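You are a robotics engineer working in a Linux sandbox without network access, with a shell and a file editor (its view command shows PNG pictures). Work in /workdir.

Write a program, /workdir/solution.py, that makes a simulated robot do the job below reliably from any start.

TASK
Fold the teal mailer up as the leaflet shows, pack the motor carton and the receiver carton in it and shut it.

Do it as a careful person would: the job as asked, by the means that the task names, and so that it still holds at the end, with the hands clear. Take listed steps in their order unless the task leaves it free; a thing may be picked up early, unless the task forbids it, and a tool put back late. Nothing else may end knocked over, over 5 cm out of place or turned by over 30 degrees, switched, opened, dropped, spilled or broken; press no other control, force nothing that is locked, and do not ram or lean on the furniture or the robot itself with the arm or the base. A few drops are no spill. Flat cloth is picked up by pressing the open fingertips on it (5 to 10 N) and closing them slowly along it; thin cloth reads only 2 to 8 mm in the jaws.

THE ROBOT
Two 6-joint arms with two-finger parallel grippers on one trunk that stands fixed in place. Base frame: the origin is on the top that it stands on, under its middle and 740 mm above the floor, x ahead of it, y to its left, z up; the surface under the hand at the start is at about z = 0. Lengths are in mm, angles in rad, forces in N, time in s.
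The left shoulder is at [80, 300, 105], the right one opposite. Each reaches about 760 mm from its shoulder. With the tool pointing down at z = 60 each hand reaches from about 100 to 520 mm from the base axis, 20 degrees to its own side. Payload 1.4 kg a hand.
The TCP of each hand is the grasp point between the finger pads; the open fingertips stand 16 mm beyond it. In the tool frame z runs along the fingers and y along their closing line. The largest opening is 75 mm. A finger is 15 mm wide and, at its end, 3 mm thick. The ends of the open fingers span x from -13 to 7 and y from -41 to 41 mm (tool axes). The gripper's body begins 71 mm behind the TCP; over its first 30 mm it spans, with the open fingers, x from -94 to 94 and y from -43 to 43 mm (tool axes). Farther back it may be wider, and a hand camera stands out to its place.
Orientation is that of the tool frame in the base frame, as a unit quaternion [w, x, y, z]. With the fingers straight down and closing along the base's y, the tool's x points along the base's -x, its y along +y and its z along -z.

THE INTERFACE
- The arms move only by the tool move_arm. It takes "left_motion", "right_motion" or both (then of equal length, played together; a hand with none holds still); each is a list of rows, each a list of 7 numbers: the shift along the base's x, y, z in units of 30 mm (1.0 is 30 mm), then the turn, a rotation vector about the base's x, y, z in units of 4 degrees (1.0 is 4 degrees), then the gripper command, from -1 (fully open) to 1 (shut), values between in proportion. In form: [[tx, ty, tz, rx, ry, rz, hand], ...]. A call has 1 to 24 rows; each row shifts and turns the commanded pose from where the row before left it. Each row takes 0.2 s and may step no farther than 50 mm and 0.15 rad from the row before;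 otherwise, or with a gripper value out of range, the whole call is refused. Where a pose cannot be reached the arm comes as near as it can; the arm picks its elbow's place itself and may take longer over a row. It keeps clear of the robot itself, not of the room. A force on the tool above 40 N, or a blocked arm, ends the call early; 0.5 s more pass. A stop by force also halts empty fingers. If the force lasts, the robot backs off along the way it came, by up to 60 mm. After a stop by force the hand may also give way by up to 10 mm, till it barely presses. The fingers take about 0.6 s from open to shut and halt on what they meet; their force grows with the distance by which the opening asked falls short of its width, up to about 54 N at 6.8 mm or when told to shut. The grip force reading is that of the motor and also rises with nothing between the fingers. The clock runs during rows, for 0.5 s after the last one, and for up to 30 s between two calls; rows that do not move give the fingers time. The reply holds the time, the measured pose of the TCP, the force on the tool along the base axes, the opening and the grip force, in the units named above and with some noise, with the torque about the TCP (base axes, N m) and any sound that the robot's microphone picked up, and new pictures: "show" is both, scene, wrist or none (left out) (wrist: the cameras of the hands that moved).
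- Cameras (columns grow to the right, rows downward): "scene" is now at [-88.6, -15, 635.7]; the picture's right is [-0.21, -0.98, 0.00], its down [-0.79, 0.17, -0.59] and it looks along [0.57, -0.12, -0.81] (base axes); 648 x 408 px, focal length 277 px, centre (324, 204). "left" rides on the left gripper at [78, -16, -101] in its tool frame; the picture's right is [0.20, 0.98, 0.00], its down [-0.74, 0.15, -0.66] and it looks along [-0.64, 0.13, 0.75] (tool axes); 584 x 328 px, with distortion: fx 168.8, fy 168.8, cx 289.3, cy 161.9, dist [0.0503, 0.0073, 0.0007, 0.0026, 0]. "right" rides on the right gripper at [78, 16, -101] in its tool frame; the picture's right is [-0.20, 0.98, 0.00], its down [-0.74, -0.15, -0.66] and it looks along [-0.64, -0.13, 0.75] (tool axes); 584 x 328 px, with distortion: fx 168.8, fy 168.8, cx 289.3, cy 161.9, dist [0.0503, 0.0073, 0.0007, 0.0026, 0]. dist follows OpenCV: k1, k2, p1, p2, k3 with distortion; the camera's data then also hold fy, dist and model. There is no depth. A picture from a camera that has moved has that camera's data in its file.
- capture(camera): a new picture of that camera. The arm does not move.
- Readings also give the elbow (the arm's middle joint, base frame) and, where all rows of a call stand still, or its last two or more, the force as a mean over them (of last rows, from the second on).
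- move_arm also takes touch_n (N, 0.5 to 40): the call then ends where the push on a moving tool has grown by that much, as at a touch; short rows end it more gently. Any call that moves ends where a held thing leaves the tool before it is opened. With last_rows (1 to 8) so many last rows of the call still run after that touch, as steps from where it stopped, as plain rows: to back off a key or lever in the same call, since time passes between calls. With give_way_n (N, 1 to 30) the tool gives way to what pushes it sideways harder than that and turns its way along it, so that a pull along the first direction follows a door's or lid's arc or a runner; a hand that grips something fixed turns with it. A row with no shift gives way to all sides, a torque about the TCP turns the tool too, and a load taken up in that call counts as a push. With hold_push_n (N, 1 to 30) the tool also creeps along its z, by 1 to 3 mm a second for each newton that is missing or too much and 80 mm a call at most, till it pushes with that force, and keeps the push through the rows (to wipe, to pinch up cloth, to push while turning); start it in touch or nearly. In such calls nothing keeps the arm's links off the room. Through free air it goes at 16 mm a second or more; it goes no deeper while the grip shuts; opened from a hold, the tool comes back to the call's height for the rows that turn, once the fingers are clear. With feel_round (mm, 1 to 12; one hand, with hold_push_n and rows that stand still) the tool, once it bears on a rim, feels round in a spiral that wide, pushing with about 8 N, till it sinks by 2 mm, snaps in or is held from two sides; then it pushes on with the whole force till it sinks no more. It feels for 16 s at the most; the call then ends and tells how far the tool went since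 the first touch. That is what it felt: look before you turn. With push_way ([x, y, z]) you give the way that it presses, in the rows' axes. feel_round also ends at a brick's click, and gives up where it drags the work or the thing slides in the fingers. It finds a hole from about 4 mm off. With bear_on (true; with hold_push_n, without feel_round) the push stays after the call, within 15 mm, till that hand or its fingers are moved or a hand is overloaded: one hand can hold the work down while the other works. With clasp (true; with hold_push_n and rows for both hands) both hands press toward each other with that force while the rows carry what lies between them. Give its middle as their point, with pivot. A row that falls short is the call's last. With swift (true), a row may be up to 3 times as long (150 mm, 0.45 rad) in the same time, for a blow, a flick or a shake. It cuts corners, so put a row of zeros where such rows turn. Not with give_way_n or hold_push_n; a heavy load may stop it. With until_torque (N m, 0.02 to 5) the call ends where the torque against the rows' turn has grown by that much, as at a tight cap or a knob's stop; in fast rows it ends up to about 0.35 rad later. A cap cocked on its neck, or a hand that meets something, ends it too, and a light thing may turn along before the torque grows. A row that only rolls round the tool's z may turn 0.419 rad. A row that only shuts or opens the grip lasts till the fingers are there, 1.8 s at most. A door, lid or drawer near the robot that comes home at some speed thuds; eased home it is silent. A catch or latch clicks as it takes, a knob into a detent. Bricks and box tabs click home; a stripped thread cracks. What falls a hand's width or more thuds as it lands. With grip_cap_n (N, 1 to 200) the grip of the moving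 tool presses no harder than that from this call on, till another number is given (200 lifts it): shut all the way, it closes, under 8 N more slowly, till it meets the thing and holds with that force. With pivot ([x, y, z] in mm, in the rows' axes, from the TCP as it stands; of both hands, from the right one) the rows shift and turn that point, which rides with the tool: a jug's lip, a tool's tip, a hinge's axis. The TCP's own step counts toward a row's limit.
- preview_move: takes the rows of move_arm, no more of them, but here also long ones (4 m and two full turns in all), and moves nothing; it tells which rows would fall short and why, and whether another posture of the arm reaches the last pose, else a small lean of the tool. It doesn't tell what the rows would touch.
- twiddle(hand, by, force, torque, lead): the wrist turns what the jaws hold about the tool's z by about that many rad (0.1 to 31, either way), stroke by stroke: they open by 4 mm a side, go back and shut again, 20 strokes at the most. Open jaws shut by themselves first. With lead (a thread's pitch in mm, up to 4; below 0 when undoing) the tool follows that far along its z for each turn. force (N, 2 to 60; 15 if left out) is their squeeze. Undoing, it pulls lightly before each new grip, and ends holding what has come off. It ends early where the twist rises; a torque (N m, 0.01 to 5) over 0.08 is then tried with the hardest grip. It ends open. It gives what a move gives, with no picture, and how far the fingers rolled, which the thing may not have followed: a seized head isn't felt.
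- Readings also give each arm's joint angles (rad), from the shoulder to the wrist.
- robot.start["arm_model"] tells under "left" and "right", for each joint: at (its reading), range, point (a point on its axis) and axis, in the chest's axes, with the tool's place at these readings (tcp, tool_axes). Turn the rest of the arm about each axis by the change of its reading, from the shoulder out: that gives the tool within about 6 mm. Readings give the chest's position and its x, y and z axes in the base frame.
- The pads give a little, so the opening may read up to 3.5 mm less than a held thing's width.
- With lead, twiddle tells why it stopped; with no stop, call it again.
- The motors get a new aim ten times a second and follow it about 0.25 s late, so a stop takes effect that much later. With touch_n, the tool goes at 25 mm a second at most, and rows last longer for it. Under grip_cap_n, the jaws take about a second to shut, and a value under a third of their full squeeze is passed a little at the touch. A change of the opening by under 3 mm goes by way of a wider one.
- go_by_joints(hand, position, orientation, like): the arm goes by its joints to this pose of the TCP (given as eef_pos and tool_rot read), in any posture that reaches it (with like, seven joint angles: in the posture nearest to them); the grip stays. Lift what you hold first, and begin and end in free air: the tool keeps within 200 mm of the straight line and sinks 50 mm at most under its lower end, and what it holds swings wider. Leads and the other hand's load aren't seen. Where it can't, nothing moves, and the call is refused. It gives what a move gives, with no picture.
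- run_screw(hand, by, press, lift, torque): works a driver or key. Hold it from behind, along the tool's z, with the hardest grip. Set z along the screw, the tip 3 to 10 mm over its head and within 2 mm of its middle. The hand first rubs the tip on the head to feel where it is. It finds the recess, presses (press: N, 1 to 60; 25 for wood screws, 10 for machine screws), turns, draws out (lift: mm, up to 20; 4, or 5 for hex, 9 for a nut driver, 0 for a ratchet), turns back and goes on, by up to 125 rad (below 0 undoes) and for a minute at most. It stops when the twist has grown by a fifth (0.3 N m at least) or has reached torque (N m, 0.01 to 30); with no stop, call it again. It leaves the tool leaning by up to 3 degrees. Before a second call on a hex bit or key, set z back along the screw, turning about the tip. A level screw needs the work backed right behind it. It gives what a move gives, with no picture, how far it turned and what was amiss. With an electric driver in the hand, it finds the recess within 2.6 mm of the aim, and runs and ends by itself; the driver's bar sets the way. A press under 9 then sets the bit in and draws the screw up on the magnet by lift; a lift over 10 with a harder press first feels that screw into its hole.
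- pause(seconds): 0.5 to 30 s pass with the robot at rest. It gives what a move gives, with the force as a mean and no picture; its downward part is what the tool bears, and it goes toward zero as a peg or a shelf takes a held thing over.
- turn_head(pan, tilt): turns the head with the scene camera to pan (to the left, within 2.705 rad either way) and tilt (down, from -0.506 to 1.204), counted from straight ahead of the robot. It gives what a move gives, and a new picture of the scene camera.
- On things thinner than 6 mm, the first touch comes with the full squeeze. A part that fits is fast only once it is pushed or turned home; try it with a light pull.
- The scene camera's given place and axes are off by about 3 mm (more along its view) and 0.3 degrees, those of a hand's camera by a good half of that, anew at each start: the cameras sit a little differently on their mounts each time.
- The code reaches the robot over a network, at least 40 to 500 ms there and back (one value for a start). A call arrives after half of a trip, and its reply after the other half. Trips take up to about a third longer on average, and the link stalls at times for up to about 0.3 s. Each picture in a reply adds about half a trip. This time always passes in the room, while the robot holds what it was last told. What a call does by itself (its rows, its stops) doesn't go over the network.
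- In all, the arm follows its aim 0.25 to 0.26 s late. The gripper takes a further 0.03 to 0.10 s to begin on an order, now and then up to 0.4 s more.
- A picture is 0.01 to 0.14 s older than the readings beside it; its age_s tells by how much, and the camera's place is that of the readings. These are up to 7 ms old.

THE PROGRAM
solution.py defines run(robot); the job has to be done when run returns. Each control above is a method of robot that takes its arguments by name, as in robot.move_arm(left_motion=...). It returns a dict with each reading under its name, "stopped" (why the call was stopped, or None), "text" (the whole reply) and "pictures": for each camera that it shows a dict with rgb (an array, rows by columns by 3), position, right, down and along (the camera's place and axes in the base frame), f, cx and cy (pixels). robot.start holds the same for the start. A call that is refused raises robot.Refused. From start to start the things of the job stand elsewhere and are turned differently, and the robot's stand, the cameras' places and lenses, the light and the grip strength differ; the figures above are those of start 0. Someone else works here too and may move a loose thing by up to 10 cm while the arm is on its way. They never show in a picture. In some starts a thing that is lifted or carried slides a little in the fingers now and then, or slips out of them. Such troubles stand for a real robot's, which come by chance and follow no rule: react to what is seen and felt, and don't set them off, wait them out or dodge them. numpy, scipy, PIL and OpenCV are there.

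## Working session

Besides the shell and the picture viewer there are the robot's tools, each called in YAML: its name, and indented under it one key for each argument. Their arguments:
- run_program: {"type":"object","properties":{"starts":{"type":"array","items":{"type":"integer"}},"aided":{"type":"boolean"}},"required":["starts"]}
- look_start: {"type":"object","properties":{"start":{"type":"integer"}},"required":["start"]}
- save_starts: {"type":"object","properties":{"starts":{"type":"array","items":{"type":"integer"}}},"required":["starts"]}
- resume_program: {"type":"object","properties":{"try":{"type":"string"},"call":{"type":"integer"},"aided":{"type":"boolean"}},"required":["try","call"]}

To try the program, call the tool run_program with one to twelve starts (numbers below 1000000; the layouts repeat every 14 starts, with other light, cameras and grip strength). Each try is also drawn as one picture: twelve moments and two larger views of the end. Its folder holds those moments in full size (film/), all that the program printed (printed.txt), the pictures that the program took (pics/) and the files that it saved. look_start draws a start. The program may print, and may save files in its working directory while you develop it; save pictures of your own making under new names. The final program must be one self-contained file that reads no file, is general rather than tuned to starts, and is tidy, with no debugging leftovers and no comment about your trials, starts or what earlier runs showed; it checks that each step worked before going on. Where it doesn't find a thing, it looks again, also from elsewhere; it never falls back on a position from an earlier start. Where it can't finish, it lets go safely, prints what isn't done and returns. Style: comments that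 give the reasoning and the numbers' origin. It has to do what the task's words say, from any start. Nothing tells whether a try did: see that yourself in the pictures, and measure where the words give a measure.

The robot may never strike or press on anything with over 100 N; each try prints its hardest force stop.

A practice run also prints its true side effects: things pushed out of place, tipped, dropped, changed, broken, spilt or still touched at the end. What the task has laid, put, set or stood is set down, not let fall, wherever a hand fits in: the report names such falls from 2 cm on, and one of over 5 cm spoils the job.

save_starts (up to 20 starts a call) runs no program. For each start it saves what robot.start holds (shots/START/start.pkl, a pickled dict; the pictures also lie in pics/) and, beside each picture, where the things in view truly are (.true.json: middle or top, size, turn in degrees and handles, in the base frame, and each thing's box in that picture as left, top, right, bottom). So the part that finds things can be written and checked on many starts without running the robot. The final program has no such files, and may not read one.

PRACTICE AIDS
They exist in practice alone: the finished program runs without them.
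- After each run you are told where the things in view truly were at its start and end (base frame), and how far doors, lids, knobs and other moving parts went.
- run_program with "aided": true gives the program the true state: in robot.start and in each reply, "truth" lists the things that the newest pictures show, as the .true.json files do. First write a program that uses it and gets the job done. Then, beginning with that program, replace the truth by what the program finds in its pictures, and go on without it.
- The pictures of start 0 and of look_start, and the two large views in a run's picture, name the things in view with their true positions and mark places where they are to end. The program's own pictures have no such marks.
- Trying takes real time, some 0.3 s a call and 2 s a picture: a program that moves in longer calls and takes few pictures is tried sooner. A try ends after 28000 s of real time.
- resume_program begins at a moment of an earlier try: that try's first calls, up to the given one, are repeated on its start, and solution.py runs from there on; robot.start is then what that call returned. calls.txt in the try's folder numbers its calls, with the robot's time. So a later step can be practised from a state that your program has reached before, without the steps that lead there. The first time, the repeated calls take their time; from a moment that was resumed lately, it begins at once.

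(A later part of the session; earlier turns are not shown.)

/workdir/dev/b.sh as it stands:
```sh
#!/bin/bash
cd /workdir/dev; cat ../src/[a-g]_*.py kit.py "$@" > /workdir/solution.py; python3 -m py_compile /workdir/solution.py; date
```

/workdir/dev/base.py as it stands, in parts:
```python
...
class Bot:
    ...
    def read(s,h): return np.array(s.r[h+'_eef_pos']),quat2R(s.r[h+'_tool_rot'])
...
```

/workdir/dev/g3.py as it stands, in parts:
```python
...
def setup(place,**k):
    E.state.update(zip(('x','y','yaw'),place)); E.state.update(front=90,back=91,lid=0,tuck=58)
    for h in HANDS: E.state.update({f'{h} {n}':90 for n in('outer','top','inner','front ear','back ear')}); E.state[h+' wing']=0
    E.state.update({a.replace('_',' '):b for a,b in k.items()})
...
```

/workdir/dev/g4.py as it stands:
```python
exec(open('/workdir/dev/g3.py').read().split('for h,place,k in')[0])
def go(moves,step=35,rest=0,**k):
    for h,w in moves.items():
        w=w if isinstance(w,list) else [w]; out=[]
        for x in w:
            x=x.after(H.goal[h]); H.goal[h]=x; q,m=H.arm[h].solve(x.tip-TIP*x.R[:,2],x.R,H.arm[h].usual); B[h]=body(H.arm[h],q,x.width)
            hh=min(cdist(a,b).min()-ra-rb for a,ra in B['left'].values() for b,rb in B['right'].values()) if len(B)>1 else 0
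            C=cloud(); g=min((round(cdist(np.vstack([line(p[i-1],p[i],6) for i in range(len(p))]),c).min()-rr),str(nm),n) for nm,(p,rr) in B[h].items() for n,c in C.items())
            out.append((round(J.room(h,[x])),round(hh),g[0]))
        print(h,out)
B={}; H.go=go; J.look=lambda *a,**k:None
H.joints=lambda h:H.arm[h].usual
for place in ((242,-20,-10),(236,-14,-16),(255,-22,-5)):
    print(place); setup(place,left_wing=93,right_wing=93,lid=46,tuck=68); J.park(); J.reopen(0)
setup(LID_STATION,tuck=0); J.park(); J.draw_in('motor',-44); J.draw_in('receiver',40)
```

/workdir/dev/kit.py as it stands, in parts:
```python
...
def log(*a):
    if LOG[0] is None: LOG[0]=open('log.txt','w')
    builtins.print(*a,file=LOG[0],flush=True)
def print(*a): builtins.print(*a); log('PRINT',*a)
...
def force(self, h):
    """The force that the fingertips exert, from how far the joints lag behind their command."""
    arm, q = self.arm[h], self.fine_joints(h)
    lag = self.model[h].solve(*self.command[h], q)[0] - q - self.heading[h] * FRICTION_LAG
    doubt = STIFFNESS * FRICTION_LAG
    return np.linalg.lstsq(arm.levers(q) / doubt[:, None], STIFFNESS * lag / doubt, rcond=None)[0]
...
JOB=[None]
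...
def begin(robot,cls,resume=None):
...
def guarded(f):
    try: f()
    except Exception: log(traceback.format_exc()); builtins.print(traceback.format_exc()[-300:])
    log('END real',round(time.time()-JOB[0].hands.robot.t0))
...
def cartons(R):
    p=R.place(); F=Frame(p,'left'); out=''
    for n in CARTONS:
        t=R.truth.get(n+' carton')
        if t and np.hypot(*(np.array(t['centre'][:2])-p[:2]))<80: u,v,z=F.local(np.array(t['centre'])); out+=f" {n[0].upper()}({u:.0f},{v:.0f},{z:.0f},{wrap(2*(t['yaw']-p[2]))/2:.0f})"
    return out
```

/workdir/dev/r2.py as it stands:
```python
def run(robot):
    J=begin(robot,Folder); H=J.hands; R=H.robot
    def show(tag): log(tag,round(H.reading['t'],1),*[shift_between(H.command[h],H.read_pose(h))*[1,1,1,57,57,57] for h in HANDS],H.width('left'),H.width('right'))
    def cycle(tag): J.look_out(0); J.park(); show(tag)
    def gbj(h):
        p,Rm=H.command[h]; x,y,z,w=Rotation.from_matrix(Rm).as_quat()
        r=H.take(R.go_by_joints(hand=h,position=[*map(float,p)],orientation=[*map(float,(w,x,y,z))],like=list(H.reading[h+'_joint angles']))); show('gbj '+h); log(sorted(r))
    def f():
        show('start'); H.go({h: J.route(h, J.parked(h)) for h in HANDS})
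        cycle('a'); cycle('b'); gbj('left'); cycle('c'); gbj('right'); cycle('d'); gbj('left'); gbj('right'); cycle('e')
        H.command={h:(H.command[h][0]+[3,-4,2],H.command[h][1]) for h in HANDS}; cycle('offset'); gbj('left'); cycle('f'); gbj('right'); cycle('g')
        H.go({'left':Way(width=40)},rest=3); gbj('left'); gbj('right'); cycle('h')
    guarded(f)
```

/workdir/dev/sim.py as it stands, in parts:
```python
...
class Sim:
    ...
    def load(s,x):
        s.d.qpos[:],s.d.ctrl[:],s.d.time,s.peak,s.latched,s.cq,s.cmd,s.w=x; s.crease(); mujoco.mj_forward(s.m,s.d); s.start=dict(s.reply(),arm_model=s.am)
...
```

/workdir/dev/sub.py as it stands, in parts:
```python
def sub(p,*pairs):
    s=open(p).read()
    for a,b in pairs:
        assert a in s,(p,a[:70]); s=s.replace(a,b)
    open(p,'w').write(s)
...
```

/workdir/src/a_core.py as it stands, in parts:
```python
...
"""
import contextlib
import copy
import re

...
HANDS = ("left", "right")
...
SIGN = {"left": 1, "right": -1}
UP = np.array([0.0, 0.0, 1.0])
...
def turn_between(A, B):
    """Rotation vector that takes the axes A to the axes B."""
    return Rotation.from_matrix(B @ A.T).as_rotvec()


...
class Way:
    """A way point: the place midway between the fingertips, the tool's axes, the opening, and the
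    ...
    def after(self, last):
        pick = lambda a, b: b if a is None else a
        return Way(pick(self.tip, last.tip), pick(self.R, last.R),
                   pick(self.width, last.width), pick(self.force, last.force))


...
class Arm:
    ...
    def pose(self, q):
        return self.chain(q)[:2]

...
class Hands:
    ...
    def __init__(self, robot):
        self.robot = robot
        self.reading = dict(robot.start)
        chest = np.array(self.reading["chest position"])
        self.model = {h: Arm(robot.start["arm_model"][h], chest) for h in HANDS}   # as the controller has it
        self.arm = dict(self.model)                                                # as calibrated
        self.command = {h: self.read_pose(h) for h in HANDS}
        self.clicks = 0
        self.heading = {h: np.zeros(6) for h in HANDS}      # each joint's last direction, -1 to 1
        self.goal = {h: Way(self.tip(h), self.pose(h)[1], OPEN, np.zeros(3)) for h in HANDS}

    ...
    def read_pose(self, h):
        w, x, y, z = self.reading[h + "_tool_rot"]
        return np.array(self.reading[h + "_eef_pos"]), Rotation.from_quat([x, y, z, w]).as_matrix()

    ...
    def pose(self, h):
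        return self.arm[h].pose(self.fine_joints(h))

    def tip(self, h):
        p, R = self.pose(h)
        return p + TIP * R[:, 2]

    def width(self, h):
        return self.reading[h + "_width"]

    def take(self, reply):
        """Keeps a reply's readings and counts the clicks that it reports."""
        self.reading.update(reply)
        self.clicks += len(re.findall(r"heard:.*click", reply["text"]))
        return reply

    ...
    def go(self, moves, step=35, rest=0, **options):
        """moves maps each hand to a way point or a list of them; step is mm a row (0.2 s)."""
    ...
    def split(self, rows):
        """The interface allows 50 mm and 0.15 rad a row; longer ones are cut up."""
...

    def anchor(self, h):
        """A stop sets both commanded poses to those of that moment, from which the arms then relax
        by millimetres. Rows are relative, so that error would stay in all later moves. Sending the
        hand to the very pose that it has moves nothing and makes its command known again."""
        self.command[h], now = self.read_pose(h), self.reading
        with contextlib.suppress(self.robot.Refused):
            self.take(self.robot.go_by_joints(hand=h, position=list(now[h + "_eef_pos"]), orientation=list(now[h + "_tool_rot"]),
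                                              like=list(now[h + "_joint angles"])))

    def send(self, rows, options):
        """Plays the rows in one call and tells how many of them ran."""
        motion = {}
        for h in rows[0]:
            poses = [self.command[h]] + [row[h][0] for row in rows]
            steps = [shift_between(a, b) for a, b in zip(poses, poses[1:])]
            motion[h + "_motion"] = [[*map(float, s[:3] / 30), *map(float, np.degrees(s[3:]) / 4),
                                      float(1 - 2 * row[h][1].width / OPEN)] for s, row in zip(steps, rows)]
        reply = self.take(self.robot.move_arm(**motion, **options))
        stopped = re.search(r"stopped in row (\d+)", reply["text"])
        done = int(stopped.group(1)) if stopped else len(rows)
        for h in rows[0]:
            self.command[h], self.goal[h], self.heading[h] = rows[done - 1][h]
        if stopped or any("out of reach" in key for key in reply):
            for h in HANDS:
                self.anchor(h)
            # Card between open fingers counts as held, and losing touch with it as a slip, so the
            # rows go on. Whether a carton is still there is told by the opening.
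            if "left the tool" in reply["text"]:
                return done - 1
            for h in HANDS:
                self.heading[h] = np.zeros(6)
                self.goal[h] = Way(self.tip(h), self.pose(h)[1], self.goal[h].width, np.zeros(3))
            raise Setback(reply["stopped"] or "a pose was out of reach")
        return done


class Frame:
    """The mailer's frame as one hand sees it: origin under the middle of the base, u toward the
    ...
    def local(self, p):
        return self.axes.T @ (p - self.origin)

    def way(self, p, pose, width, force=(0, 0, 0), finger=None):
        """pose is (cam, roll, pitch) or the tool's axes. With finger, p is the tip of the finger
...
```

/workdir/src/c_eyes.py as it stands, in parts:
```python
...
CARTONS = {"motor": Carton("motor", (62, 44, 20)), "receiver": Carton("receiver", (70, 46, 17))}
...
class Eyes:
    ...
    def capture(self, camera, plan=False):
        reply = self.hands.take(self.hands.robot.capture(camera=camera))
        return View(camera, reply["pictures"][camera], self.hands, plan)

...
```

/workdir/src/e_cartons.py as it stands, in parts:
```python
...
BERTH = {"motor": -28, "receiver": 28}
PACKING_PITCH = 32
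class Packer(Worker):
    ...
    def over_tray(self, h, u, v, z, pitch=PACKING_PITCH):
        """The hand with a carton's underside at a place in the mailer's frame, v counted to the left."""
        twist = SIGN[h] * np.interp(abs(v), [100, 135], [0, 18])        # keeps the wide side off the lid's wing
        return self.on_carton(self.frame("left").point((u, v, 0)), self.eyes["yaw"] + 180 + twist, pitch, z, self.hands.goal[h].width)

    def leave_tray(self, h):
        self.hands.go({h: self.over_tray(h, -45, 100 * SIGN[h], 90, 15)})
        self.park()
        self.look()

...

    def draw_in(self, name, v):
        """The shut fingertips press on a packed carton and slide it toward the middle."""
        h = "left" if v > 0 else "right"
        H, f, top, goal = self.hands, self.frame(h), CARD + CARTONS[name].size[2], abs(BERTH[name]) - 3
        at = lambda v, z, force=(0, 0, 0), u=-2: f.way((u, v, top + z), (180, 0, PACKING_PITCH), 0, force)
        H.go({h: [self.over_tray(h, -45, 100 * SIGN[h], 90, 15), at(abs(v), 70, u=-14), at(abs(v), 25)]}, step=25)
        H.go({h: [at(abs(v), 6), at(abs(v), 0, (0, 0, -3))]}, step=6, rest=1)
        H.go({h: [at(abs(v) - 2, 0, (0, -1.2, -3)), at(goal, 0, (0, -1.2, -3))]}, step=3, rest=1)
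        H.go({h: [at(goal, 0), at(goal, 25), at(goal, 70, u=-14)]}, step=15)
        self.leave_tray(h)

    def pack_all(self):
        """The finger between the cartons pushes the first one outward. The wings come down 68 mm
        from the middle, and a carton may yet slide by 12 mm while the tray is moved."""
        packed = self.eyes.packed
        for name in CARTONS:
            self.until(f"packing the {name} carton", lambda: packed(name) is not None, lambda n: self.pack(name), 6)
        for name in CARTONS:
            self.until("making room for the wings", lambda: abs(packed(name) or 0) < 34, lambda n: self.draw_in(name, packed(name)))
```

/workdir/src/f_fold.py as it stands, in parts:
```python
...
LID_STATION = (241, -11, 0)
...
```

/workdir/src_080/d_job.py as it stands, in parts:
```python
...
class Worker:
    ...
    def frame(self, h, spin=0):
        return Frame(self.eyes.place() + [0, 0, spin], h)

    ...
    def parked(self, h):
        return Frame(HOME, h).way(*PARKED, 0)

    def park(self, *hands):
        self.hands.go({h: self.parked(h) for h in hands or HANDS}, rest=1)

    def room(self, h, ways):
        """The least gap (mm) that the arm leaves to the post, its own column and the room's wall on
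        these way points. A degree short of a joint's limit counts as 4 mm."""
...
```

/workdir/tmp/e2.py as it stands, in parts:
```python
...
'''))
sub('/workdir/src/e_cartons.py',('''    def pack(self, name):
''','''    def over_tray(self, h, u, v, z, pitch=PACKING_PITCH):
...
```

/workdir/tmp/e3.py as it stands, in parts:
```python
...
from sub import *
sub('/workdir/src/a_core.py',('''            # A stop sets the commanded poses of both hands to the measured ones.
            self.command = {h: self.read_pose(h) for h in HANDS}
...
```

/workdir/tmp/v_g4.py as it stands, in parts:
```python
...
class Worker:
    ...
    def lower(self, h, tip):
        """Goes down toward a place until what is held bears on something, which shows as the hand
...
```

```bash
cd /workdir; cp -r src src_083; cp src_080/f_fold.py src_080/a_core.py src/; 
python3 - <<'E'
import sys; sys.path.insert(0,'/workdir/dev')
from sub import *
sub('/workdir/src/a_core.py',
("import copy\n","import contextlib\nimport copy\n"),
("        self.clicks = 0\n","        self.adrift = set()                                 # hands whose command is known only roughly\n        self.clicks = 0\n"),
("    def send(self, rows, options):",'''    def anchor(self, h):
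        """After a stop the command is known only to some millimetres, and since rows are relative
        that error would stay. A move by joints, made in free air, sets it anew."""
        (place, R), like = self.command[h], list(self.reading[h + "_joint angles"])
        x, y, z, w = map(float, Rotation.from_matrix(R).as_quat())
        with contextlib.suppress(self.robot.Refused):
            self.take(self.robot.go_by_joints(hand=h, position=list(map(float, place)), orientation=[w, x, y, z], like=like))
        self.adrift.discard(h)

    def send(self, rows, options):'''),
("            self.command = {h: self.read_pose(h) for h in HANDS}\n            # Card","            self.command, self.adrift = {h: self.read_pose(h) for h in HANDS}, set(HANDS)\n            # Card"))
sub('/workdir/src/d_job.py',
('''        self.hands.go({h: self.parked(h) for h in hands or HANDS}, rest=1)
''','''        self.hands.go({h: self.parked(h) for h in hands or HANDS}, rest=1)
        for h in sorted(self.hands.adrift.intersection(hands or HANDS)):
            self.hands.anchor(h)
'''))
s=open('/workdir/src/e_cartons.py').read()
a=s.index('    def draw_in'); b=s.index('    def pack_all')
s=s[:a]+'''    def draw_in(self, name, v):
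        """One finger goes down between a packed carton and the side wall, and pushes the carton
        back to its berth. The hand leans inward so that the finger's thick root clears the wall."""
        h = "left" if v > 0 else "right"
        H, f, goal = self.hands, self.frame(h), abs(BERTH[name]) + CARTONS[name].size[1] / 2
        at = lambda u, v, z: f.way((u, v, z), (180, -22, PACKING_PITCH), 55, finger=(0, 1, 0))
        H.go({h: [self.over_tray(h, -45, 100 * SIGN[h], 90, 15), at(-10, 64, 76)]}, step=25)
        H.go({h: [at(0, 68, 40), at(2, 71, 28), at(2, 71, 13)]}, step=8, rest=1)
        H.go({h: at(2, goal, 13)}, step=3, rest=1)
        H.go({h: [at(2, goal + 5, 13), at(-10, goal + 5, 76)]}, step=12)
        self.leave_tray(h)

'''+s[b:]
open('/workdir/src/e_cartons.py','w').write(s)
E
cat > dev/g5.py <<'E'
exec(open('/workdir/dev/g4.py').read().split('for place in')[0])
for place in (LID_STATION,(232,-7,0),(236,-16,3)):
    setup(place,tuck=0); J.park(); J.draw_in('motor',-44); J.draw_in('receiver',40)
    for h,n in(('right','motor'),('left','receiver')):
        for roll in (0,-6,-10):
            H.go({h:Frame(place,h).way((2,28,9),(180,roll,32),50)})
E
dev/v.sh g5.py; cat runs/082_start119/printed.txt | head -20; grep -n "go_by" -r dev/r2.py
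```

```text
left [(28, 0, 90)]
right [(31, 383, 107)]
right [(88, 212, 20), (51, 76, 12)]
right [(53, 71, 3), (54, 74, 2), (54, 77, 2)]
right [(52, 58, 2)]
right [(52, 63, 2), (50, 68, 12)]
right [(88, 212, 20)]
left [(28, 212, 90)]
right [(31, 383, 107)]
left [(50, 227, 20), (49, 92, 12)]
left [(52, 88, 3), (52, 91, 2), (52, 94, 2)]
left [(55, 76, 2)]
left [(54, 80, 1), (45, 85, 12)]
left [(50, 227, 20)]
left [(28, 383, 90)]
right [(31, 383, 107)]
right [(55, 127, 6)]
right [(53, 106, 1)]
right [(53, 93, 4)]
left [(52, -52, 6)]
left [(52, -74, 1)]
left [(53, -61, 4)]
left [(28, 93, 85)]
right [(31, 383, 110)]
right [(84, 209, 20), (42, 77, 12)]
right [(44, 71, 3), (44, 74, 2), (44, 77, 2)]
right [(43, 60, 2)]
right [(43, 64, 2), (41, 70, 12)]
right [(84, 209, 20)]
left [(28, 209, 85)]
right [(31, 383, 110)]
left [(43, 232, 20), (42, 99, 12)]
left [(43, 95, 3), (43, 98, 2), (43, 101, 2)]
left [(45, 83, 2)]
left [(44, 88, 1), (43, 92, 12)]
left [(43, 232, 20)]
left [(28, 383, 85)]
right [(31, 383, 110)]
right [(45, 127, 6)]
right [(44, 107, 1)]
right [(43, 94, 4)]
left [(44, -52, 6)]
left [(43, -73, 1)]
left [(43, -63, 4)]
left [(28, 94, 92)]
right [(31, 383, 105)]
right [(90, 220, 20), (48, 87, 12)]
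right [(51, 81, 3), (52, 84, 2), (52, 86, 2)]
right [(47, 68, 2)]
right [(48, 72, 2), (46, 80, 12)]
right [(90, 220, 20)]
left [(28, 220, 92)]
right [(31, 383, 105)]
left [(53, 220, 20), (34, 85, 12)]
left [(49, 82, 3), (49, 85, 2), (48, 88, 2)]
left [(55, 70, 2)]
left [(53, 75, 1), (30, 78, 12)]
left [(53, 220, 20)]
left [(28, 383, 92)]
right [(31, 383, 105)]
right [(54, 137, 6)]
right [(52, 116, 1)]
right [(50, 104, 4)]
left [(48, -52, 6)]
left [(49, -74, 1)]
left [(50, -61, 4)]
7:        r=H.take(R.go_by_joints(hand=h,position=[*map(float,p)],orientation=[*map(float,(w,x,y,z))],like=list(H.reading[h+'_joint angles']))); show('gbj '+h); log(sorted(r))
```

```bash
cd /workdir; cat > dev/s1.py <<'E'
def pk(s,r,moves,*a,**k):
    f=[f for f in inspect.stack()[2:5] if f.function not in('new','go')][0]
    if f.function in ('lower','set_down','draw_in','pack'):
        R=s.robot; R.capture(camera='scene'); h=list(moves)[-1]; F=Frame(R.place()+JOB[0].eyes.state['d0'],'left'); T=s.pose(h)[1]
        log(f"   pk#{R.n} {f.function}:{f.lineno}",R.place(),h[0],F.local(s.tip(h)),'err',s.tip(h)-s.goal[h].tip,'turn',np.degrees(turn_between(s.goal[h].R,T)),'F',s.force(h).round(),'w',s.width(h),cartons(R),'seen',R.n-R.truth['motor carton']['n'])
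after(Hands,'go',pk)
def run(robot):
    J=begin(robot,Folder); guarded(J.pack_all)
E
dev/b.sh s1.py
```

```text
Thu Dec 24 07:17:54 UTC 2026
```

resume_program:
  try: "083_start2006"
  call: 264
  aided: true

```text
start 2006: the program ran to its end; ended at 634 s after 56 calls; force stops 0; side effects: none; picture: runs/084_start2006/film.png
truly, at the start (base frame, mm): teal mailer middle [282.0, -81.0, 2.0], turned 55.0 degrees; motor carton middle [251.0, -448.0, 10.0], turned -119.0 degrees; teal mailer inside top [279.0, -79.0, 3.0], turned 55.0 degrees; receiver carton middle [308.0, 159.0, 9.0], turned 37.0 degrees; scrap tray middle [152.0, -620.0, 11.0], turned 90.0 degrees; new propeller middle [292.0, -635.0, 17.0], turned 90.0 degrees; teal mailer right inner wall middle [385.0, 67.0, 2.0], turned to -0.0 degrees (shut 90.0, open 0.0); teal mailer right wall top middle [366.0, 40.0, 2.0], turned to -0.0 degrees (shut 90.0, open 0.0); teal mailer right back ear middle [276.0, 46.0, 2.0], turned to 0.0 degrees (shut 90.0, open 0.0); teal mailer right lid wing middle [207.0, 86.0, 2.0], turned to 0.0 degrees (shut 90.0, open 0.0); teal mailer right outer wall middle [347.0, 12.0, 2.0], turned to -0.0 degrees (shut 90.0, open 0.0); teal mailer left inner wall middle [179.0, -230.0, 2.0], turned to -0.0 degrees (shut 90.0, open 0.0); wire guard middle [187.0, -850.0, 93.0], turned 90.0 degrees; cracked propeller middle [187.0, -850.0, 67.0], turned 90.0 degrees; teal mailer left wall top middle [197.0, -203.0, 2.0], turned to -0.0 degrees (shut 90.0, open 0.0); teal mailer left front ear middle [288.0, -209.0, 2.0], turned to -0.0 degrees (shut 90.0, open 0.0)
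truly, at the end (base frame, mm): teal mailer middle [321.0, 24.0, 2.0], turned -95.0 degrees; motor carton middle [334.0, -12.0, 13.0], turned 176.0 degrees; teal mailer inside top [325.0, 24.0, 3.0], turned -95.0 degrees; receiver carton middle [247.0, 289.0, 9.0], turned 50.0 degrees; teal mailer left front ear middle [300.0, 106.0, 31.0], turned to 89.4 degrees (shut 90.0, open 0.0); teal mailer left wall top middle [328.0, 104.0, 63.0], turned to 84.5 degrees (shut 90.0, open 0.0); teal mailer left outer wall middle [328.0, 107.0, 32.0], turned to 89.5 degrees (shut 90.0, open 0.0); teal mailer left inner wall middle [327.0, 100.0, 34.0], turned to 94.8 degrees (shut 90.0, open 0.0); teal mailer left back ear middle [359.0, 101.0, 33.0], turned to 89.7 degrees (shut 90.0, open 0.0); teal mailer left lid wing middle [393.0, 112.0, 109.0], turned to -0.3 degrees (shut 90.0, open 0.0); teal mailer front wall middle [272.0, 28.0, 32.0], turned to 89.6 degrees (shut 90.0, open 0.0); teal mailer right wall top middle [314.0, -56.0, 63.0], turned to 82.4 degrees (shut 90.0, open 0.0); teal mailer right outer wall middle [313.0, -59.0, 32.0], turned to 89.6 degrees (shut 90.0, open 0.0); teal mailer right lid wing middle [377.0, -75.0, 108.0], turned to -1.3 degrees (shut 90.0, open 0.0); teal mailer right inner wall middle [314.0, -52.0, 34.0], turned to 96.9 degrees (shut 90.0, open 0.0); teal mailer right back ear middle [345.0, -58.0, 33.0], turned to 89.5 degrees (shut 90.0, open 0.0)
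truly, parts that move: teal mailer right inner wall turns from 90 (shut) to 0 (open) degrees: -0 at the start, -0 to 109.6 on the way, 96.9 at the end; teal mailer right wall top turns from 90 (shut) to 0 (open) degrees: -0 at the start, -0 to 99.6 on the way, 82.4 at the end; teal mailer right back ear turns from 90 (shut) to 0 (open) degrees: 0 at the start, -42.4 to 169.4 on the way, 89.5 at the end; teal mailer right lid wing turns from 90 (shut) to 0 (open) degrees: 0 at the start, -5.1 to 1 on the way, -1.3 at the end; teal mailer right outer wall turns from 90 (shut) to 0 (open) degrees: -0 at the start, -0 to 90.4 on the way, 89.6 at the end; teal mailer left inner wall turns from 90 (shut) to 0 (open) degrees: -0 at the start, -0 to 109 on the way, 94.8 at the end; teal mailer left wall top turns from 90 (shut) to 0 (open) degrees: -0 at the start, -0 to 98.9 on the way, 84.5 at the end; teal mailer left front ear turns from 90 (shut) to 0 (open) degrees: -0 at the start, -21.9 to 165.4 on the way, 89.4 at the end
packing the motor carton: the motor carton has moved
packing the motor carton: the motor carton has moved
packing the motor carton: the motor carton has moved
packing the motor carton: the motor carton has moved
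packing the motor carton: the motor carton has moved
packing the motor carton: a finger has come down on the motor carton
^^^^^^^^^^^^^^^^^^^^^^^^^^^^^^^^^^^^^^^^^^^^^^^^^^^^^^^^^^^^^^^^^^^^^^^^^
  File "solution.py", line 1767, in new
    fn(s,*a,**k); return old(s,*a,**k)
                         ~~~^^^^^^^^^^
  File "solution.py", line 900, in until
    raise GiveUp(what)
<run_path>.GiveUp: packing the motor carton
```

```bash
cd /workdir; cut -c1-220 runs/084_start2006/log.txt | head -50
```

```text
RESUME None ['arm_model', 'chest axes', 'chest position', 'head pan, tilt', 'left_contact_force', 'left_eef_pos', 'left_elbow', 'left_grip_force', 'left_joint angles', 'left_moment', 'left_tool_rot', 'left_width', 'pictu
== #0 t556 real 0 packing the motor carton
#2 t0 CARTON motor ([238.0, -39.0, 13.0], 179.0, 0) scene [ 2.8  3.4 -1.3]
#4 t560 CARTON motor ([238.0, 36.0, 25.0], -168.0, 16) right None
PRINT packing the motor carton: the motor carton has moved
#11 t569 CARTON motor ([251.0, 35.0, 13.0], -159.0, 0) scene [12.5  6.7 -1.9]
#13 t574 CARTON motor ([280.0, -95.0, 24.0], -169.0, 22) left None
PRINT packing the motor carton: the motor carton has moved
#20 t583 CARTON motor ([282.0, -91.0, 13.0], -179.0, 0) scene [14.9  3.1  0.4]
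#22 t586 CARTON motor ([296.0, -72.0, 19.0], 179.0, 11) right None
PRINT packing the motor carton: the motor carton has moved
#29 t595 CARTON motor ([293.0, -72.0, 13.0], 179.0, 0) scene [15.8  2.7 -0.5]
#31 t598 CARTON motor ([309.0, -54.0, 20.0], 176.0, 13) right None
PRINT packing the motor carton: the motor carton has moved
#38 t607 CARTON motor ([304.0, -53.0, 13.0], 176.0, 0) scene [16.2  2.1  0.7]
#40 t611 CARTON motor ([319.0, -38.0, 20.0], 174.0, 13) right None
PRINT packing the motor carton: the motor carton has moved
#47 t619 CARTON motor ([315.0, -36.0, 13.0], 174.0, 0) scene [16.   1.7 -0.2]
#49 t623 CARTON motor ([329.0, -21.0, 21.0], 173.0, 14) right [ 8.  -2.2  5.5]
PRINT packing the motor carton: a finger has come down on the motor carton
Traceback (most recent call last):
  File "solution.py", line 1858, in guarded
    try: f()
         ~^^
  File "solution.py", line 1167, in pack_all
    self.until(f"packing the {name} carton", lambda: packed(name) is not None, lambda n: self.pack(name), 6)
    ~~~~~~~~~~^^^^^^^^^^^^^^^^^^^^^^^^^^^^^^^^^^^^^^^^^^^^^^^^^^^^^^^^^^^^^^^^^^^^^^^^^^^^^^^^^^^^^^^^^^^^^^
  File "solution.py", line 1767, in new
    fn(s,*a,**k); return old(s,*a,**k)
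                         ~~~^^^^^^^^^^
  File "solution.py", line 900, in until
    raise GiveUp(what)
<run_path>.GiveUp: packing the motor carton

END real 114
```

```bash
cd /workdir; sed -i "s/J=begin(robot,Folder);/J=begin(robot,Folder,('083_start2006',264));/" dev/s1.py; python3 - <<'E'
import pickle
K=pickle.load(open('/workdir/runs/083_start2006/ck.pkl','rb')); print(sorted(K))
E
dev/b.sh s1.py
```

```text
[2, 15, 16, 31, 48, 65, 96, 97, 99, 114, 120, 140, 146, 182, 216, 224, 264, 289]
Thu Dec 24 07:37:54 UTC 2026
```

resume_program:
  try: "083_start2006"
  call: 264
  aided: true

```text
start 2006: the program ran to its end; ended at 614 s after 54 calls; force stops 0; side effects: none; picture: runs/085_start2006/film.png
truly, at the start (base frame, mm): teal mailer middle [282.0, -81.0, 2.0], turned 55.0 degrees; motor carton middle [251.0, -448.0, 10.0], turned -119.0 degrees; teal mailer inside top [279.0, -79.0, 3.0], turned 55.0 degrees; receiver carton middle [308.0, 159.0, 9.0], turned 37.0 degrees; scrap tray middle [152.0, -620.0, 11.0], turned 90.0 degrees; new propeller middle [292.0, -635.0, 17.0], turned 90.0 degrees; teal mailer right inner wall middle [385.0, 67.0, 2.0], turned to -0.0 degrees (shut 90.0, open 0.0); teal mailer right wall top middle [366.0, 40.0, 2.0], turned to -0.0 degrees (shut 90.0, open 0.0); teal mailer right back ear middle [276.0, 46.0, 2.0], turned to 0.0 degrees (shut 90.0, open 0.0); teal mailer right lid wing middle [207.0, 86.0, 2.0], turned to 0.0 degrees (shut 90.0, open 0.0); teal mailer right outer wall middle [347.0, 12.0, 2.0], turned to -0.0 degrees (shut 90.0, open 0.0); teal mailer left inner wall middle [179.0, -230.0, 2.0], turned to -0.0 degrees (shut 90.0, open 0.0); wire guard middle [187.0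, -850.0, 93.0], turned 90.0 degrees; cracked propeller middle [187.0, -850.0, 67.0], turned 90.0 degrees; teal mailer left wall top middle [197.0, -203.0, 2.0], turned to -0.0 degrees (shut 90.0, open 0.0); teal mailer left front ear middle [288.0, -209.0, 2.0], turned to -0.0 degrees (shut 90.0, open 0.0)
truly, at the end (base frame, mm): teal mailer middle [230.0, 7.0, 2.0], turned -89.0 degrees; motor carton middle [238.0, -17.0, 25.0], turned -153.0 degrees; teal mailer inside top [234.0, 7.0, 3.0], turned -89.0 degrees; receiver carton middle [234.0, 35.0, 12.0], turned 4.0 degrees; teal mailer left lid wing middle [280.0, 102.0, 110.0], turned to 1.1 degrees (shut 90.0, open 0.0); teal mailer left wall top middle [228.0, 87.0, 63.0], turned to 84.6 degrees (shut 90.0, open 0.0); teal mailer left outer wall middle [228.0, 91.0, 32.0], turned to 89.5 degrees (shut 90.0, open 0.0); teal mailer left inner wall middle [228.0, 83.0, 34.0], turned to 94.7 degrees (shut 90.0, open 0.0); teal mailer left back ear middle [257.0, 88.0, 31.0], turned to 89.4 degrees (shut 90.0, open 0.0); teal mailer right lid wing middle [284.0, -86.0, 110.0], turned to 0.4 degrees (shut 90.0, open 0.0); teal mailer right wall top middle [232.0, -73.0, 63.0], turned to 81.2 degrees (shut 90.0, open 0.0); teal mailer right outer wall middle [232.0, -76.0, 32.0], turned to 89.6 degrees (shut 90.0, open 0.0); teal mailer right inner wall middle [232.0, -69.0, 34.0], turned to 98.1 degrees (shut 90.0, open 0.0); teal mailer right back ear middle [260.0, -72.0, 31.0], turned to 89.4 degrees (shut 90.0, open 0.0); teal mailer lid middle [282.0, 8.0, 110.0], turned to 0.5 degrees (shut 90.0, open 0.0); teal mailer tuck flap middle [284.0, 8.0, 184.0], turned to 1.0 degrees (shut 90.0, open 0.0)
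truly, parts that move: teal mailer right inner wall turns from 90 (shut) to 0 (open) degrees: -0 at the start, -0 to 98.1 on the way, 98.1 at the end; teal mailer right wall top turns from 90 (shut) to 0 (open) degrees: -0 at the start, -0 to 81.2 on the way, 81.2 at the end; teal mailer right back ear turns from 90 (shut) to 0 (open) degrees: 0 at the start, 0 to 89.4 on the way, 89.4 at the end; teal mailer right lid wing turns from 90 (shut) to 0 (open) degrees: 0 at the start, 0 to 0.4 on the way, 0.4 at the end; teal mailer right outer wall turns from 90 (shut) to 0 (open) degrees: -0 at the start, -0 to 89.6 on the way, 89.6 at the end; teal mailer left inner wall turns from 90 (shut) to 0 (open) degrees: -0 at the start, -0 to 94.7 on the way, 94.7 at the end; teal mailer left wall top turns from 90 (shut) to 0 (open) degrees: -0 at the start, -0 to 84.6 on the way, 84.6 at the end; teal mailer left front ear turns from 90 (shut) to 0 (open) degrees: -0 at the start, -0 to -0 on the way, -0 at the end
```

```bash
cd /workdir; cut -c1-200 runs/085_start2006/log.txt | head -60
```

```text
== #264 t556 real 0 packing the motor carton
== #265 t556 real 1 packing the receiver carton
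#267 t0 CARTON receiver ([247.0, 289.0, 9.0], 50.0, 0) scene [-0.6 -2.3  0.2]
  ELBOW 352
#269 t562 CARTON receiver ([247.0, 289.0, 9.0], 50.0, 0) left [ 0.7 -0.8 -0.1]
  ELBOW 351
  ELBOW 366
   pk#274 pack:1142 [237. -12.   0.] l [-16.8 141.   19.9] err [-0.3  2.3 -0.1] turn [-0.1 -0.3  0.1] F [-0. -0. -0.] w 44.4  M(1,-27,13,-1) seen 0
#275 t569 pack [237. -12.   0.] err [ 0.3 -0.   0.3] tilt 0 back=88(-1) front=90(+1) Lbe=89(+1) Linner=95(-5) Louter=90(+0) Ltop=85(+5) Rinner=98(-8) Router=90(+0) Rtop=81(+9) M(1,-27,13,-1)
   pk#277 pack:1145 [237. -12.   0.] l [-4.  31.1 77.2] err [-0.2  3.2 -0.8] turn [0.3 0.  0.1] F [-0. -0.  0.] w 44.4  M(1,-27,13,-1) R(-4,34,82,0) seen 0
   pk#279 lower:929 [237. -12.   0.] l [ 1.6 30.6 62.6] err [-0.6  2.6 -1.4] turn [-0.   0.1  0. ] F [-0.  0.  1.] w 44.4  M(1,-27,13,-1) R(1,32,67,0) seen 0
   pk#281 lower:929 [237. -12.   0.] l [ 1.1 30.5 48.3] err [-1.   2.5 -1.7] turn [ 0.1  0.2 -0.1] F [-0.  0.  1.] w 44.4  M(1,-27,13,-1) R(1,32,53,0) seen 0
   pk#283 lower:929 [237. -12.   0.] l [ 1.5 29.9 34.8] err [-0.7  1.9 -1.2] turn [ 0.1  0.1 -0.1] F [-0.  0.  0.] w 44.4  M(1,-27,13,-1) R(1,32,40,0) seen 0
   pk#285 lower:929 [237. -12.   0.] l [ 1.4 30.1 21.2] err [-0.7  2.1 -0.8] turn [ 0.   0.2 -0.1] F [-0.  0.  1.] w 44.4  M(1,-27,13,-1) R(1,32,26,0) seen 0
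   pk#287 lower:929 [237. -11.   0.] l [ 1.3 28.7  9.6] err [-0.8  1.7  0.6] turn [-0.2  0.1 -0.1] F [ 0.  0. -0.] w 44.4  M(1,-27,13,-2) R(1,31,15,0) seen 0
   pk#289 lower:930 [236. -10.  -1.] l [ 0.6 28.7  6.6] err [-2.1  2.7 -2.4] turn [-0.   0.6  0. ] F [-0.  0. -2.] w 44.4  M(1,-27,13,-1) R(1,31,12,1) seen 0
   pk#291 set_down:1090 [234.  -4.  -3.] l [ 2.8 22.1  6.9] err [-1.2  1.9 -2.1] turn [-0.1  0.2 -0.1] F [-0.  0.  1.] w 48.3  M(5,-37,13,3) R(2,23,12,4) seen 0
   pk#293 set_down:1090 [235.  -4.  -3.] l [ 2.2 23.3  7.2] err [-0.7  3.2 -1.8] turn [ 0.1  0.2 -0.1] F [-0.  0.  1.] w 52.1  M(4,-37,13,3) R(1,23,12,4) seen 0
   pk#295 set_down:1091 [235.  -4.  -3.] l [-12.9  22.1  98.4] err [-0.   2.9 -1. ] turn [ 0.4 -0.  -0.1] F [-0. -0.  0.] w 52.1  M(4,-37,13,3) R(1,25,12,3) seen 0
  ELBOW 357
#300 t592 leave_tray [235.  -4.  -3.] err [-0.2 -0.1 -0.1] tilt 0 Rbe=89(+1) M(4,-37,13,3) R(1,25,12,3)
== #301 t592 real 67 making room for the wings
   pk#305 draw_in:1156 [235.  -4.  -3.] r [-10.3 -37.   66.7] err [0.  1.6 1. ] turn [ 0.4 -0.   0.3] F [ 0. -0. -1.] w 54.9  M(4,-37,13,3) R(1,25,12,3) seen 0
   pk#307 draw_in:1157 [235.  -4.  -3.] r [ -2.2 -39.8  34.1] err [-3.6  6.  31.4] turn [ 1.  -1.   1.6] F [  6.  -3. -17.] w 54.2  M(4,-37,13,3) R(1,25,11,3) seen 0
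   pk#309 draw_in:1158 [230.   7.   1.] r [  2.4 -37.   17.6] err [-2.5 -1.3 14.9] turn [-1.9 -0.3  1.2] F [ 3. -1. -9.] w 54.9  M(8,-24,25,26) R(4,28,12,3) seen 0
   pk#311 draw_in:1159 [230.   7.   1.] r [ -7.2 -39.   63.2] err [ 0.3  0.9 -2.5] turn [-0.4  0.2  0.3] F [-0.  0.  1.] w 54.9  M(8,-24,25,26) R(4,28,12,3) seen 0
#316 t611 leave_tray [230.   7.   1.] err [0.2 0.2 0.2] tilt 0  M(8,-24,25,26) R(4,28,12,3)
== #317 t611 real 94 making room for the wings
END real 95
```

```bash
cd /workdir; python3 - <<'E'
s=open('/workdir/src/e_cartons.py').read()
a=s.index('    def draw_in'); b=s.index('    def pack_all')
s=s[:a]+'''    def draw_in(self, name, v):
        """The fingers straddle the side wall. The inner one, which is 7 mm thick at the height of
        a carton's top, goes down along the wall and pushes the carton back to its berth."""
        h = "left" if v > 0 else "right"
        H, f, goal = self.hands, self.frame(h), abs(BERTH[name]) + CARTONS[name].size[1] / 2 + 7
        at = lambda u, v, z: f.way((u, v, z), (180, 0, PACKING_PITCH), 48, finger=(0, -1, 0))
        H.go({h: [self.over_tray(h, -45, 100 * SIGN[h], 90, 15), at(-12, 64, 76)]}, step=25)
        H.go({h: [at(0, 68, 50), at(2, 74, 34), at(2, 74, 14)]}, step=8, rest=1)
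        H.go({h: at(2, goal, 14)}, step=3, rest=1)
        H.go({h: [at(2, goal + 5, 14), at(-12, goal + 5, 76)]}, step=12)
        self.leave_tray(h)

'''+s[b:]
open('/workdir/src/e_cartons.py','w').write(s)
E
cat > dev/s2.py <<'E'
exec(open('/workdir/dev/s1.py').read().split('def run')[0].replace("'lower',","").replace(",'pack')",",'trial')")) if 0 else None
def pk(s,r,moves,*a,**k):
    f=[f for f in inspect.stack()[2:5] if f.function not in('new','go')][0]
    if f.function in ('draw_in','trial'):
        R=s.robot; R.capture(camera='scene'); h=list(moves)[-1]; F=Frame(R.place()+JOB[0].eyes.state['d0'],'left')
        log(f"   pk#{R.n} {f.function}",R.place(),h[0],F.local(s.tip(h)),'err',s.tip(h)-s.goal[h].tip,'F',s.force(h).round(),'w',s.goal[h].width,s.width(h),cartons(R))
after(Hands,'go',pk)
def trial(J,h,name,way):
    H=J.hands; J.lower(h,way.tip)
    for n,ws in enumerate(((44,48),(50,),(43,46.5,50),(52,),(48.5,),('cap',48.5))):
        log('variant',ws)
        if n:
            H.go({h:Way(width=39)},rest=2,grip_cap_n=200) ; F=Frame(H.robot.place()+J.eyes.state['d0'],'left'); v=F.local(H.tip(h))[1]
            H.go({h:Way(H.goal[h].tip+[0,31-v,0])},step=3,rest=1)
        for w in ws:
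            if w=='cap': H.go({h:Way(width=39)},rest=2,grip_cap_n=3)
            else: H.go({h:Way(width=w,force=(0,0,0))},rest=1)
    H.go({h:Way(width=52)},rest=1,grip_cap_n=200); t=H.goal[h].tip
    H.go({h: [Way(t + 25 * UP), Way(t + 65 * UP - 30 * way.R[:, 2])]}, step=20)
Packer.set_down=trial
def run(robot):
    J=begin(robot,Folder,('083_start2006',264)); guarded(J.pack_all)
E
sed -i 1d dev/s2.py; dev/b.sh s2.py
```

```text
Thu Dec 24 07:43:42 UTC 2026
```

resume_program:
  try: "083_start2006"
  call: 264
  aided: true

```text
start 2006: the program ran to its end; ended at 645 s after 84 calls; force stops 0; side effects: none; picture: runs/086_start2006/film.png
truly, at the start (base frame, mm): teal mailer middle [282.0, -81.0, 2.0], turned 55.0 degrees; motor carton middle [251.0, -448.0, 10.0], turned -119.0 degrees; teal mailer inside top [279.0, -79.0, 3.0], turned 55.0 degrees; receiver carton middle [308.0, 159.0, 9.0], turned 37.0 degrees; scrap tray middle [152.0, -620.0, 11.0], turned 90.0 degrees; new propeller middle [292.0, -635.0, 17.0], turned 90.0 degrees; teal mailer right inner wall middle [385.0, 67.0, 2.0], turned to -0.0 degrees (shut 90.0, open 0.0); teal mailer right wall top middle [366.0, 40.0, 2.0], turned to -0.0 degrees (shut 90.0, open 0.0); teal mailer right back ear middle [276.0, 46.0, 2.0], turned to 0.0 degrees (shut 90.0, open 0.0); teal mailer right lid wing middle [207.0, 86.0, 2.0], turned to 0.0 degrees (shut 90.0, open 0.0); teal mailer right outer wall middle [347.0, 12.0, 2.0], turned to -0.0 degrees (shut 90.0, open 0.0); teal mailer left inner wall middle [179.0, -230.0, 2.0], turned to -0.0 degrees (shut 90.0, open 0.0); wire guard middle [187.0, -850.0, 93.0], turned 90.0 degrees; cracked propeller middle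 [187.0, -850.0, 67.0], turned 90.0 degrees; teal mailer left wall top middle [197.0, -203.0, 2.0], turned to -0.0 degrees (shut 90.0, open 0.0); teal mailer left front ear middle [288.0, -209.0, 2.0], turned to -0.0 degrees (shut 90.0, open 0.0)
truly, at the end (base frame, mm): teal mailer middle [229.0, 12.0, 2.0], turned -100.0 degrees; motor carton middle [230.0, -23.0, 13.0], turned 165.0 degrees; teal mailer inside top [232.0, 11.0, 3.0], turned -100.0 degrees; receiver carton middle [235.0, 42.0, 12.0], turned 0.0 degrees; teal mailer left wall top middle [242.0, 91.0, 63.0], turned to 84.6 degrees (shut 90.0, open 0.0); teal mailer left lid wing middle [297.0, 95.0, 110.0], turned to 1.1 degrees (shut 90.0, open 0.0); teal mailer left front ear middle [215.0, 95.0, 31.0], turned to 89.4 degrees (shut 90.0, open 0.0); teal mailer left outer wall middle [243.0, 94.0, 32.0], turned to 89.5 degrees (shut 90.0, open 0.0); teal mailer left inner wall middle [242.0, 87.0, 34.0], turned to 94.7 degrees (shut 90.0, open 0.0); teal mailer left back ear middle [270.0, 86.0, 31.0], turned to 89.4 degrees (shut 90.0, open 0.0); teal mailer right lid wing middle [266.0, -90.0, 110.0], turned to 0.4 degrees (shut 90.0, open 0.0); teal mailer right wall top middle [215.0, -67.0, 63.0], turned to 83.1 degrees (shut 90.0, open 0.0); teal mailer right outer wall middle [214.0, -71.0, 32.0], turned to 89.6 degrees (shut 90.0, open 0.0); teal mailer right back ear middle [243.0, -72.0, 31.0], turned to 89.4 degrees (shut 90.0, open 0.0); teal mailer right inner wall middle [215.0, -64.0, 34.0], turned to 96.2 degrees (shut 90.0, open 0.0); teal mailer front wall middle [180.0, 20.0, 32.0], turned to 89.5 degrees (shut 90.0, open 0.0)
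truly, parts that move: teal mailer right inner wall turns from 90 (shut) to 0 (open) degrees: -0 at the start, -0 to 98.1 on the way, 96.2 at the end; teal mailer right wall top turns from 90 (shut) to 0 (open) degrees: -0 at the start, -0 to 83.1 on the way, 83.1 at the end; teal mailer right back ear turns from 90 (shut) to 0 (open) degrees: 0 at the start, 0 to 89.4 on the way, 89.4 at the end; teal mailer right lid wing turns from 90 (shut) to 0 (open) degrees: 0 at the start, 0 to 0.4 on the way, 0.4 at the end; teal mailer right outer wall turns from 90 (shut) to 0 (open) degrees: -0 at the start, -0 to 89.6 on the way, 89.6 at the end; teal mailer left inner wall turns from 90 (shut) to 0 (open) degrees: -0 at the start, -0 to 94.7 on the way, 94.7 at the end; teal mailer left wall top turns from 90 (shut) to 0 (open) degrees: -0 at the start, -0 to 84.6 on the way, 84.6 at the end; teal mailer left front ear turns from 90 (shut) to 0 (open) degrees: -0 at the start, -0 to 89.4 on the way, 89.4 at the end
```

```bash
cd /workdir; cut -c1-170 runs/086_start2006/log.txt | sed -n '8,70p'
```

```text
#274 t570 pack [237. -12.   0.] err [ 0.8 -0.   0.2] tilt 0 back=88(-1) front=90(+1) Lbe=89(+1) Linner=95(-5) Louter=90(+0) Ltop=85(+5) Rinner=98(-8) Router=90(+0) Rtop=8
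variant (44, 48)
   pk#283 trial [233.  -5.  -4.] l [ 3.8 22.3  6.6] err [-1.4  1.  -2.4] F [-0.  1.  1.] w 44 44.1  M(4,-38,13,-2) R(1,24,11,3)
   pk#285 trial [233.  -5.  -4.] l [ 3.9 22.4  6.7] err [-1.3  1.1 -2.3] F [-0.  1.  1.] w 48 47.9  M(4,-38,13,-2) R(1,24,12,3)
variant (50,)
   pk#287 trial [233.  -5.  -4.] l [ 3.9 22.2  6.6] err [-1.3  0.9 -2.4] F [-0.  1.  1.] w 39 42.3  M(4,-38,13,-2) R(1,24,11,3)
   pk#289 trial [233.  -4.  -4.] l [ 3.7 30.4  7.6] err [-0.9  1.3 -1.4] F [-0.  0.  1.] w 39 42.3  M(3,-39,13,-2) R(1,32,12,3)
   pk#291 trial [231.   3.  -6.] l [ 5.5 23.9  7.5] err [-0.8  1.4 -1.5] F [-0.  0.  1.] w 50 50.4  M(4,-39,13,-2) R(2,27,12,7)
variant (43, 46.5, 50)
   pk#293 trial [231.   3.  -6.] l [ 5.6 24.   7.4] err [-0.7  1.5 -1.6] F [-0.  0.  1.] w 39 42.3  M(4,-39,13,-2) R(2,25,11,7)
   pk#295 trial [231.   3.  -6.] l [ 4.9 32.5  7.4] err [-0.5  2.9 -1.6] F [-0.  0.  1.] w 39 42.3  M(4,-39,13,-2) R(1,34,11,7)
   pk#297 trial [230.   7.  -8.] l [ 5.1 28.3  7.6] err [-0.8  2.5 -1.4] F [-0.  0.  1.] w 43 43.0  M(5,-40,13,-1) R(3,30,12,8)
   pk#299 trial [230.   7.  -8.] l [ 4.9 28.4  7.6] err [-0.9  2.6 -1.4] F [-0.  0.  1.] w 46.5 46.5  M(5,-40,13,-1) R(3,30,12,8)
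   pk#301 trial [230.   7.  -8.] l [ 5.1 28.6  7.5] err [-0.7  2.8 -1.5] F [-0.  0.  1.] w 50 49.7  M(5,-40,13,-1) R(3,30,12,8)
variant (52,)
   pk#303 trial [230.   7.  -8.] l [ 5.  28.5  7.5] err [-0.8  2.7 -1.5] F [-0.  0.  1.] w 39 42.3  M(5,-40,13,-1) R(3,30,12,8)
   pk#305 trial [230.   7.  -8.] l [ 4.4 29.7  7.4] err [-1.2  1.5 -1.6] F [-0.  0.  1.] w 39 42.3  M(5,-40,13,-1) R(3,32,11,8)
   pk#307 trial [230.   9.  -9.] l [ 4.4 27.3  7.7] err [-1.1  1.  -1.3] F [-0.  0.  1.] w 52 51.4  M(6,-42,13,-1) R(2,31,12,8)
variant (48.5,)
   pk#309 trial [230.   9.  -9.] l [ 4.5 27.4  7.8] err [-1.   1.1 -1.2] F [-0.  0.  1.] w 39 42.3  M(6,-42,13,-1) R(2,30,12,9)
   pk#311 trial [230.   9.  -9.] l [ 3.7 30.6  8.2] err [-1.3  0.8 -0.8] F [0. 0. 0.] w 39 42.3  M(4,-41,13,-1) R(2,32,12,9)
   pk#313 trial [229.  11. -10.] l [ 4.2 29.4  8.2] err [-1.5  1.4 -0.8] F [ 0.  0. -0.] w 48.5 48.6  M(6,-42,13,0) R(1,33,12,10)
variant ('cap', 48.5)
   pk#315 trial [229.  11. -10.] l [ 4.  29.5  8. ] err [-1.7  1.5 -1. ] F [ 0.  0. -0.] w 39 42.3  M(6,-42,13,0) R(2,31,12,10)
   pk#317 trial [229.  11. -10.] l [ 4.  29.7  8.1] err [-1.6  0.1 -0.9] F [ 0.  0. -0.] w 39 42.3  M(6,-42,13,0) R(2,31,12,10)
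   pk#319 trial [229.  11. -10.] l [ 3.9 30.   7.9] err [-1.7  0.5 -1.1] F [ 0.  0. -0.] w 39 43.4  M(6,-42,13,0) R(2,32,12,10)
   pk#321 trial [229.  13. -10.] l [ 4.4 28.3  7.9] err [-1.5  0.7 -1.1] F [ 0.  0. -0.] w 48.5 48.3  M(5,-43,13,0) R(2,31,12,10)
   pk#323 trial [229.  13. -10.] l [ 4.4 28.4  7.9] err [-1.5  0.8 -1.1] F [ 0.  0. -0.] w 52 52.5  M(5,-43,13,0) R(2,31,12,10)
   pk#325 trial [229.  13. -10.] l [-9.7 28.7 98.3] err [ 0.6  3.6 -1.2] F [-1. -0.  1.] w 52 52.5  M(5,-43,13,0) R(2,31,12,10)
  ELBOW 357
#330 t624 leave_tray [229.  13. -10.] err [ 0.2 -0.4 -0.1] tilt 0 Lfe=89(+1) Rbe=89(+1) M(5,-43,13,0) R(2,31,12,10)
== #331 t624 real 124 making room for the wings
   pk#335 draw_in [229.  13. -10.] r [-11.8 -88.3  75.3] err [ 0.1  0.1 -0.7] F [-0.  0.  0.] w 48 48.3  M(5,-43,13,0) R(2,31,12,10)
   pk#337 draw_in [229.  12. -10.] r [  1.8 -95.4  13.6] err [ 0.2  2.  -0.4] F [-0. -0.  0.] w 48 48.3  M(5,-42,13,0) R(2,31,12,10)
   pk#339 draw_in [229.  12. -10.] r [  1.9 -81.3  13.9] err [-0.2 -0.8 -0.1] F [ 0.  0. -0.] w 48 48.3  M(7,-34,13,-5) R(1,31,11,10)
   pk#341 draw_in [229.  12. -10.] r [-12.  -83.4  74.8] err [ 0.4  2.  -1.2] F [-0. -0.  1.] w 48 48.3  M(7,-34,13,-5) R(1,31,12,10)
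#346 t642 leave_tray [229.  12. -10.] err [-0.1 -0.3 -0.1] tilt 0  M(7,-34,13,-5) R(1,31,12,10)
== #347 t642 real 153 making room for the wings
END real 154
```

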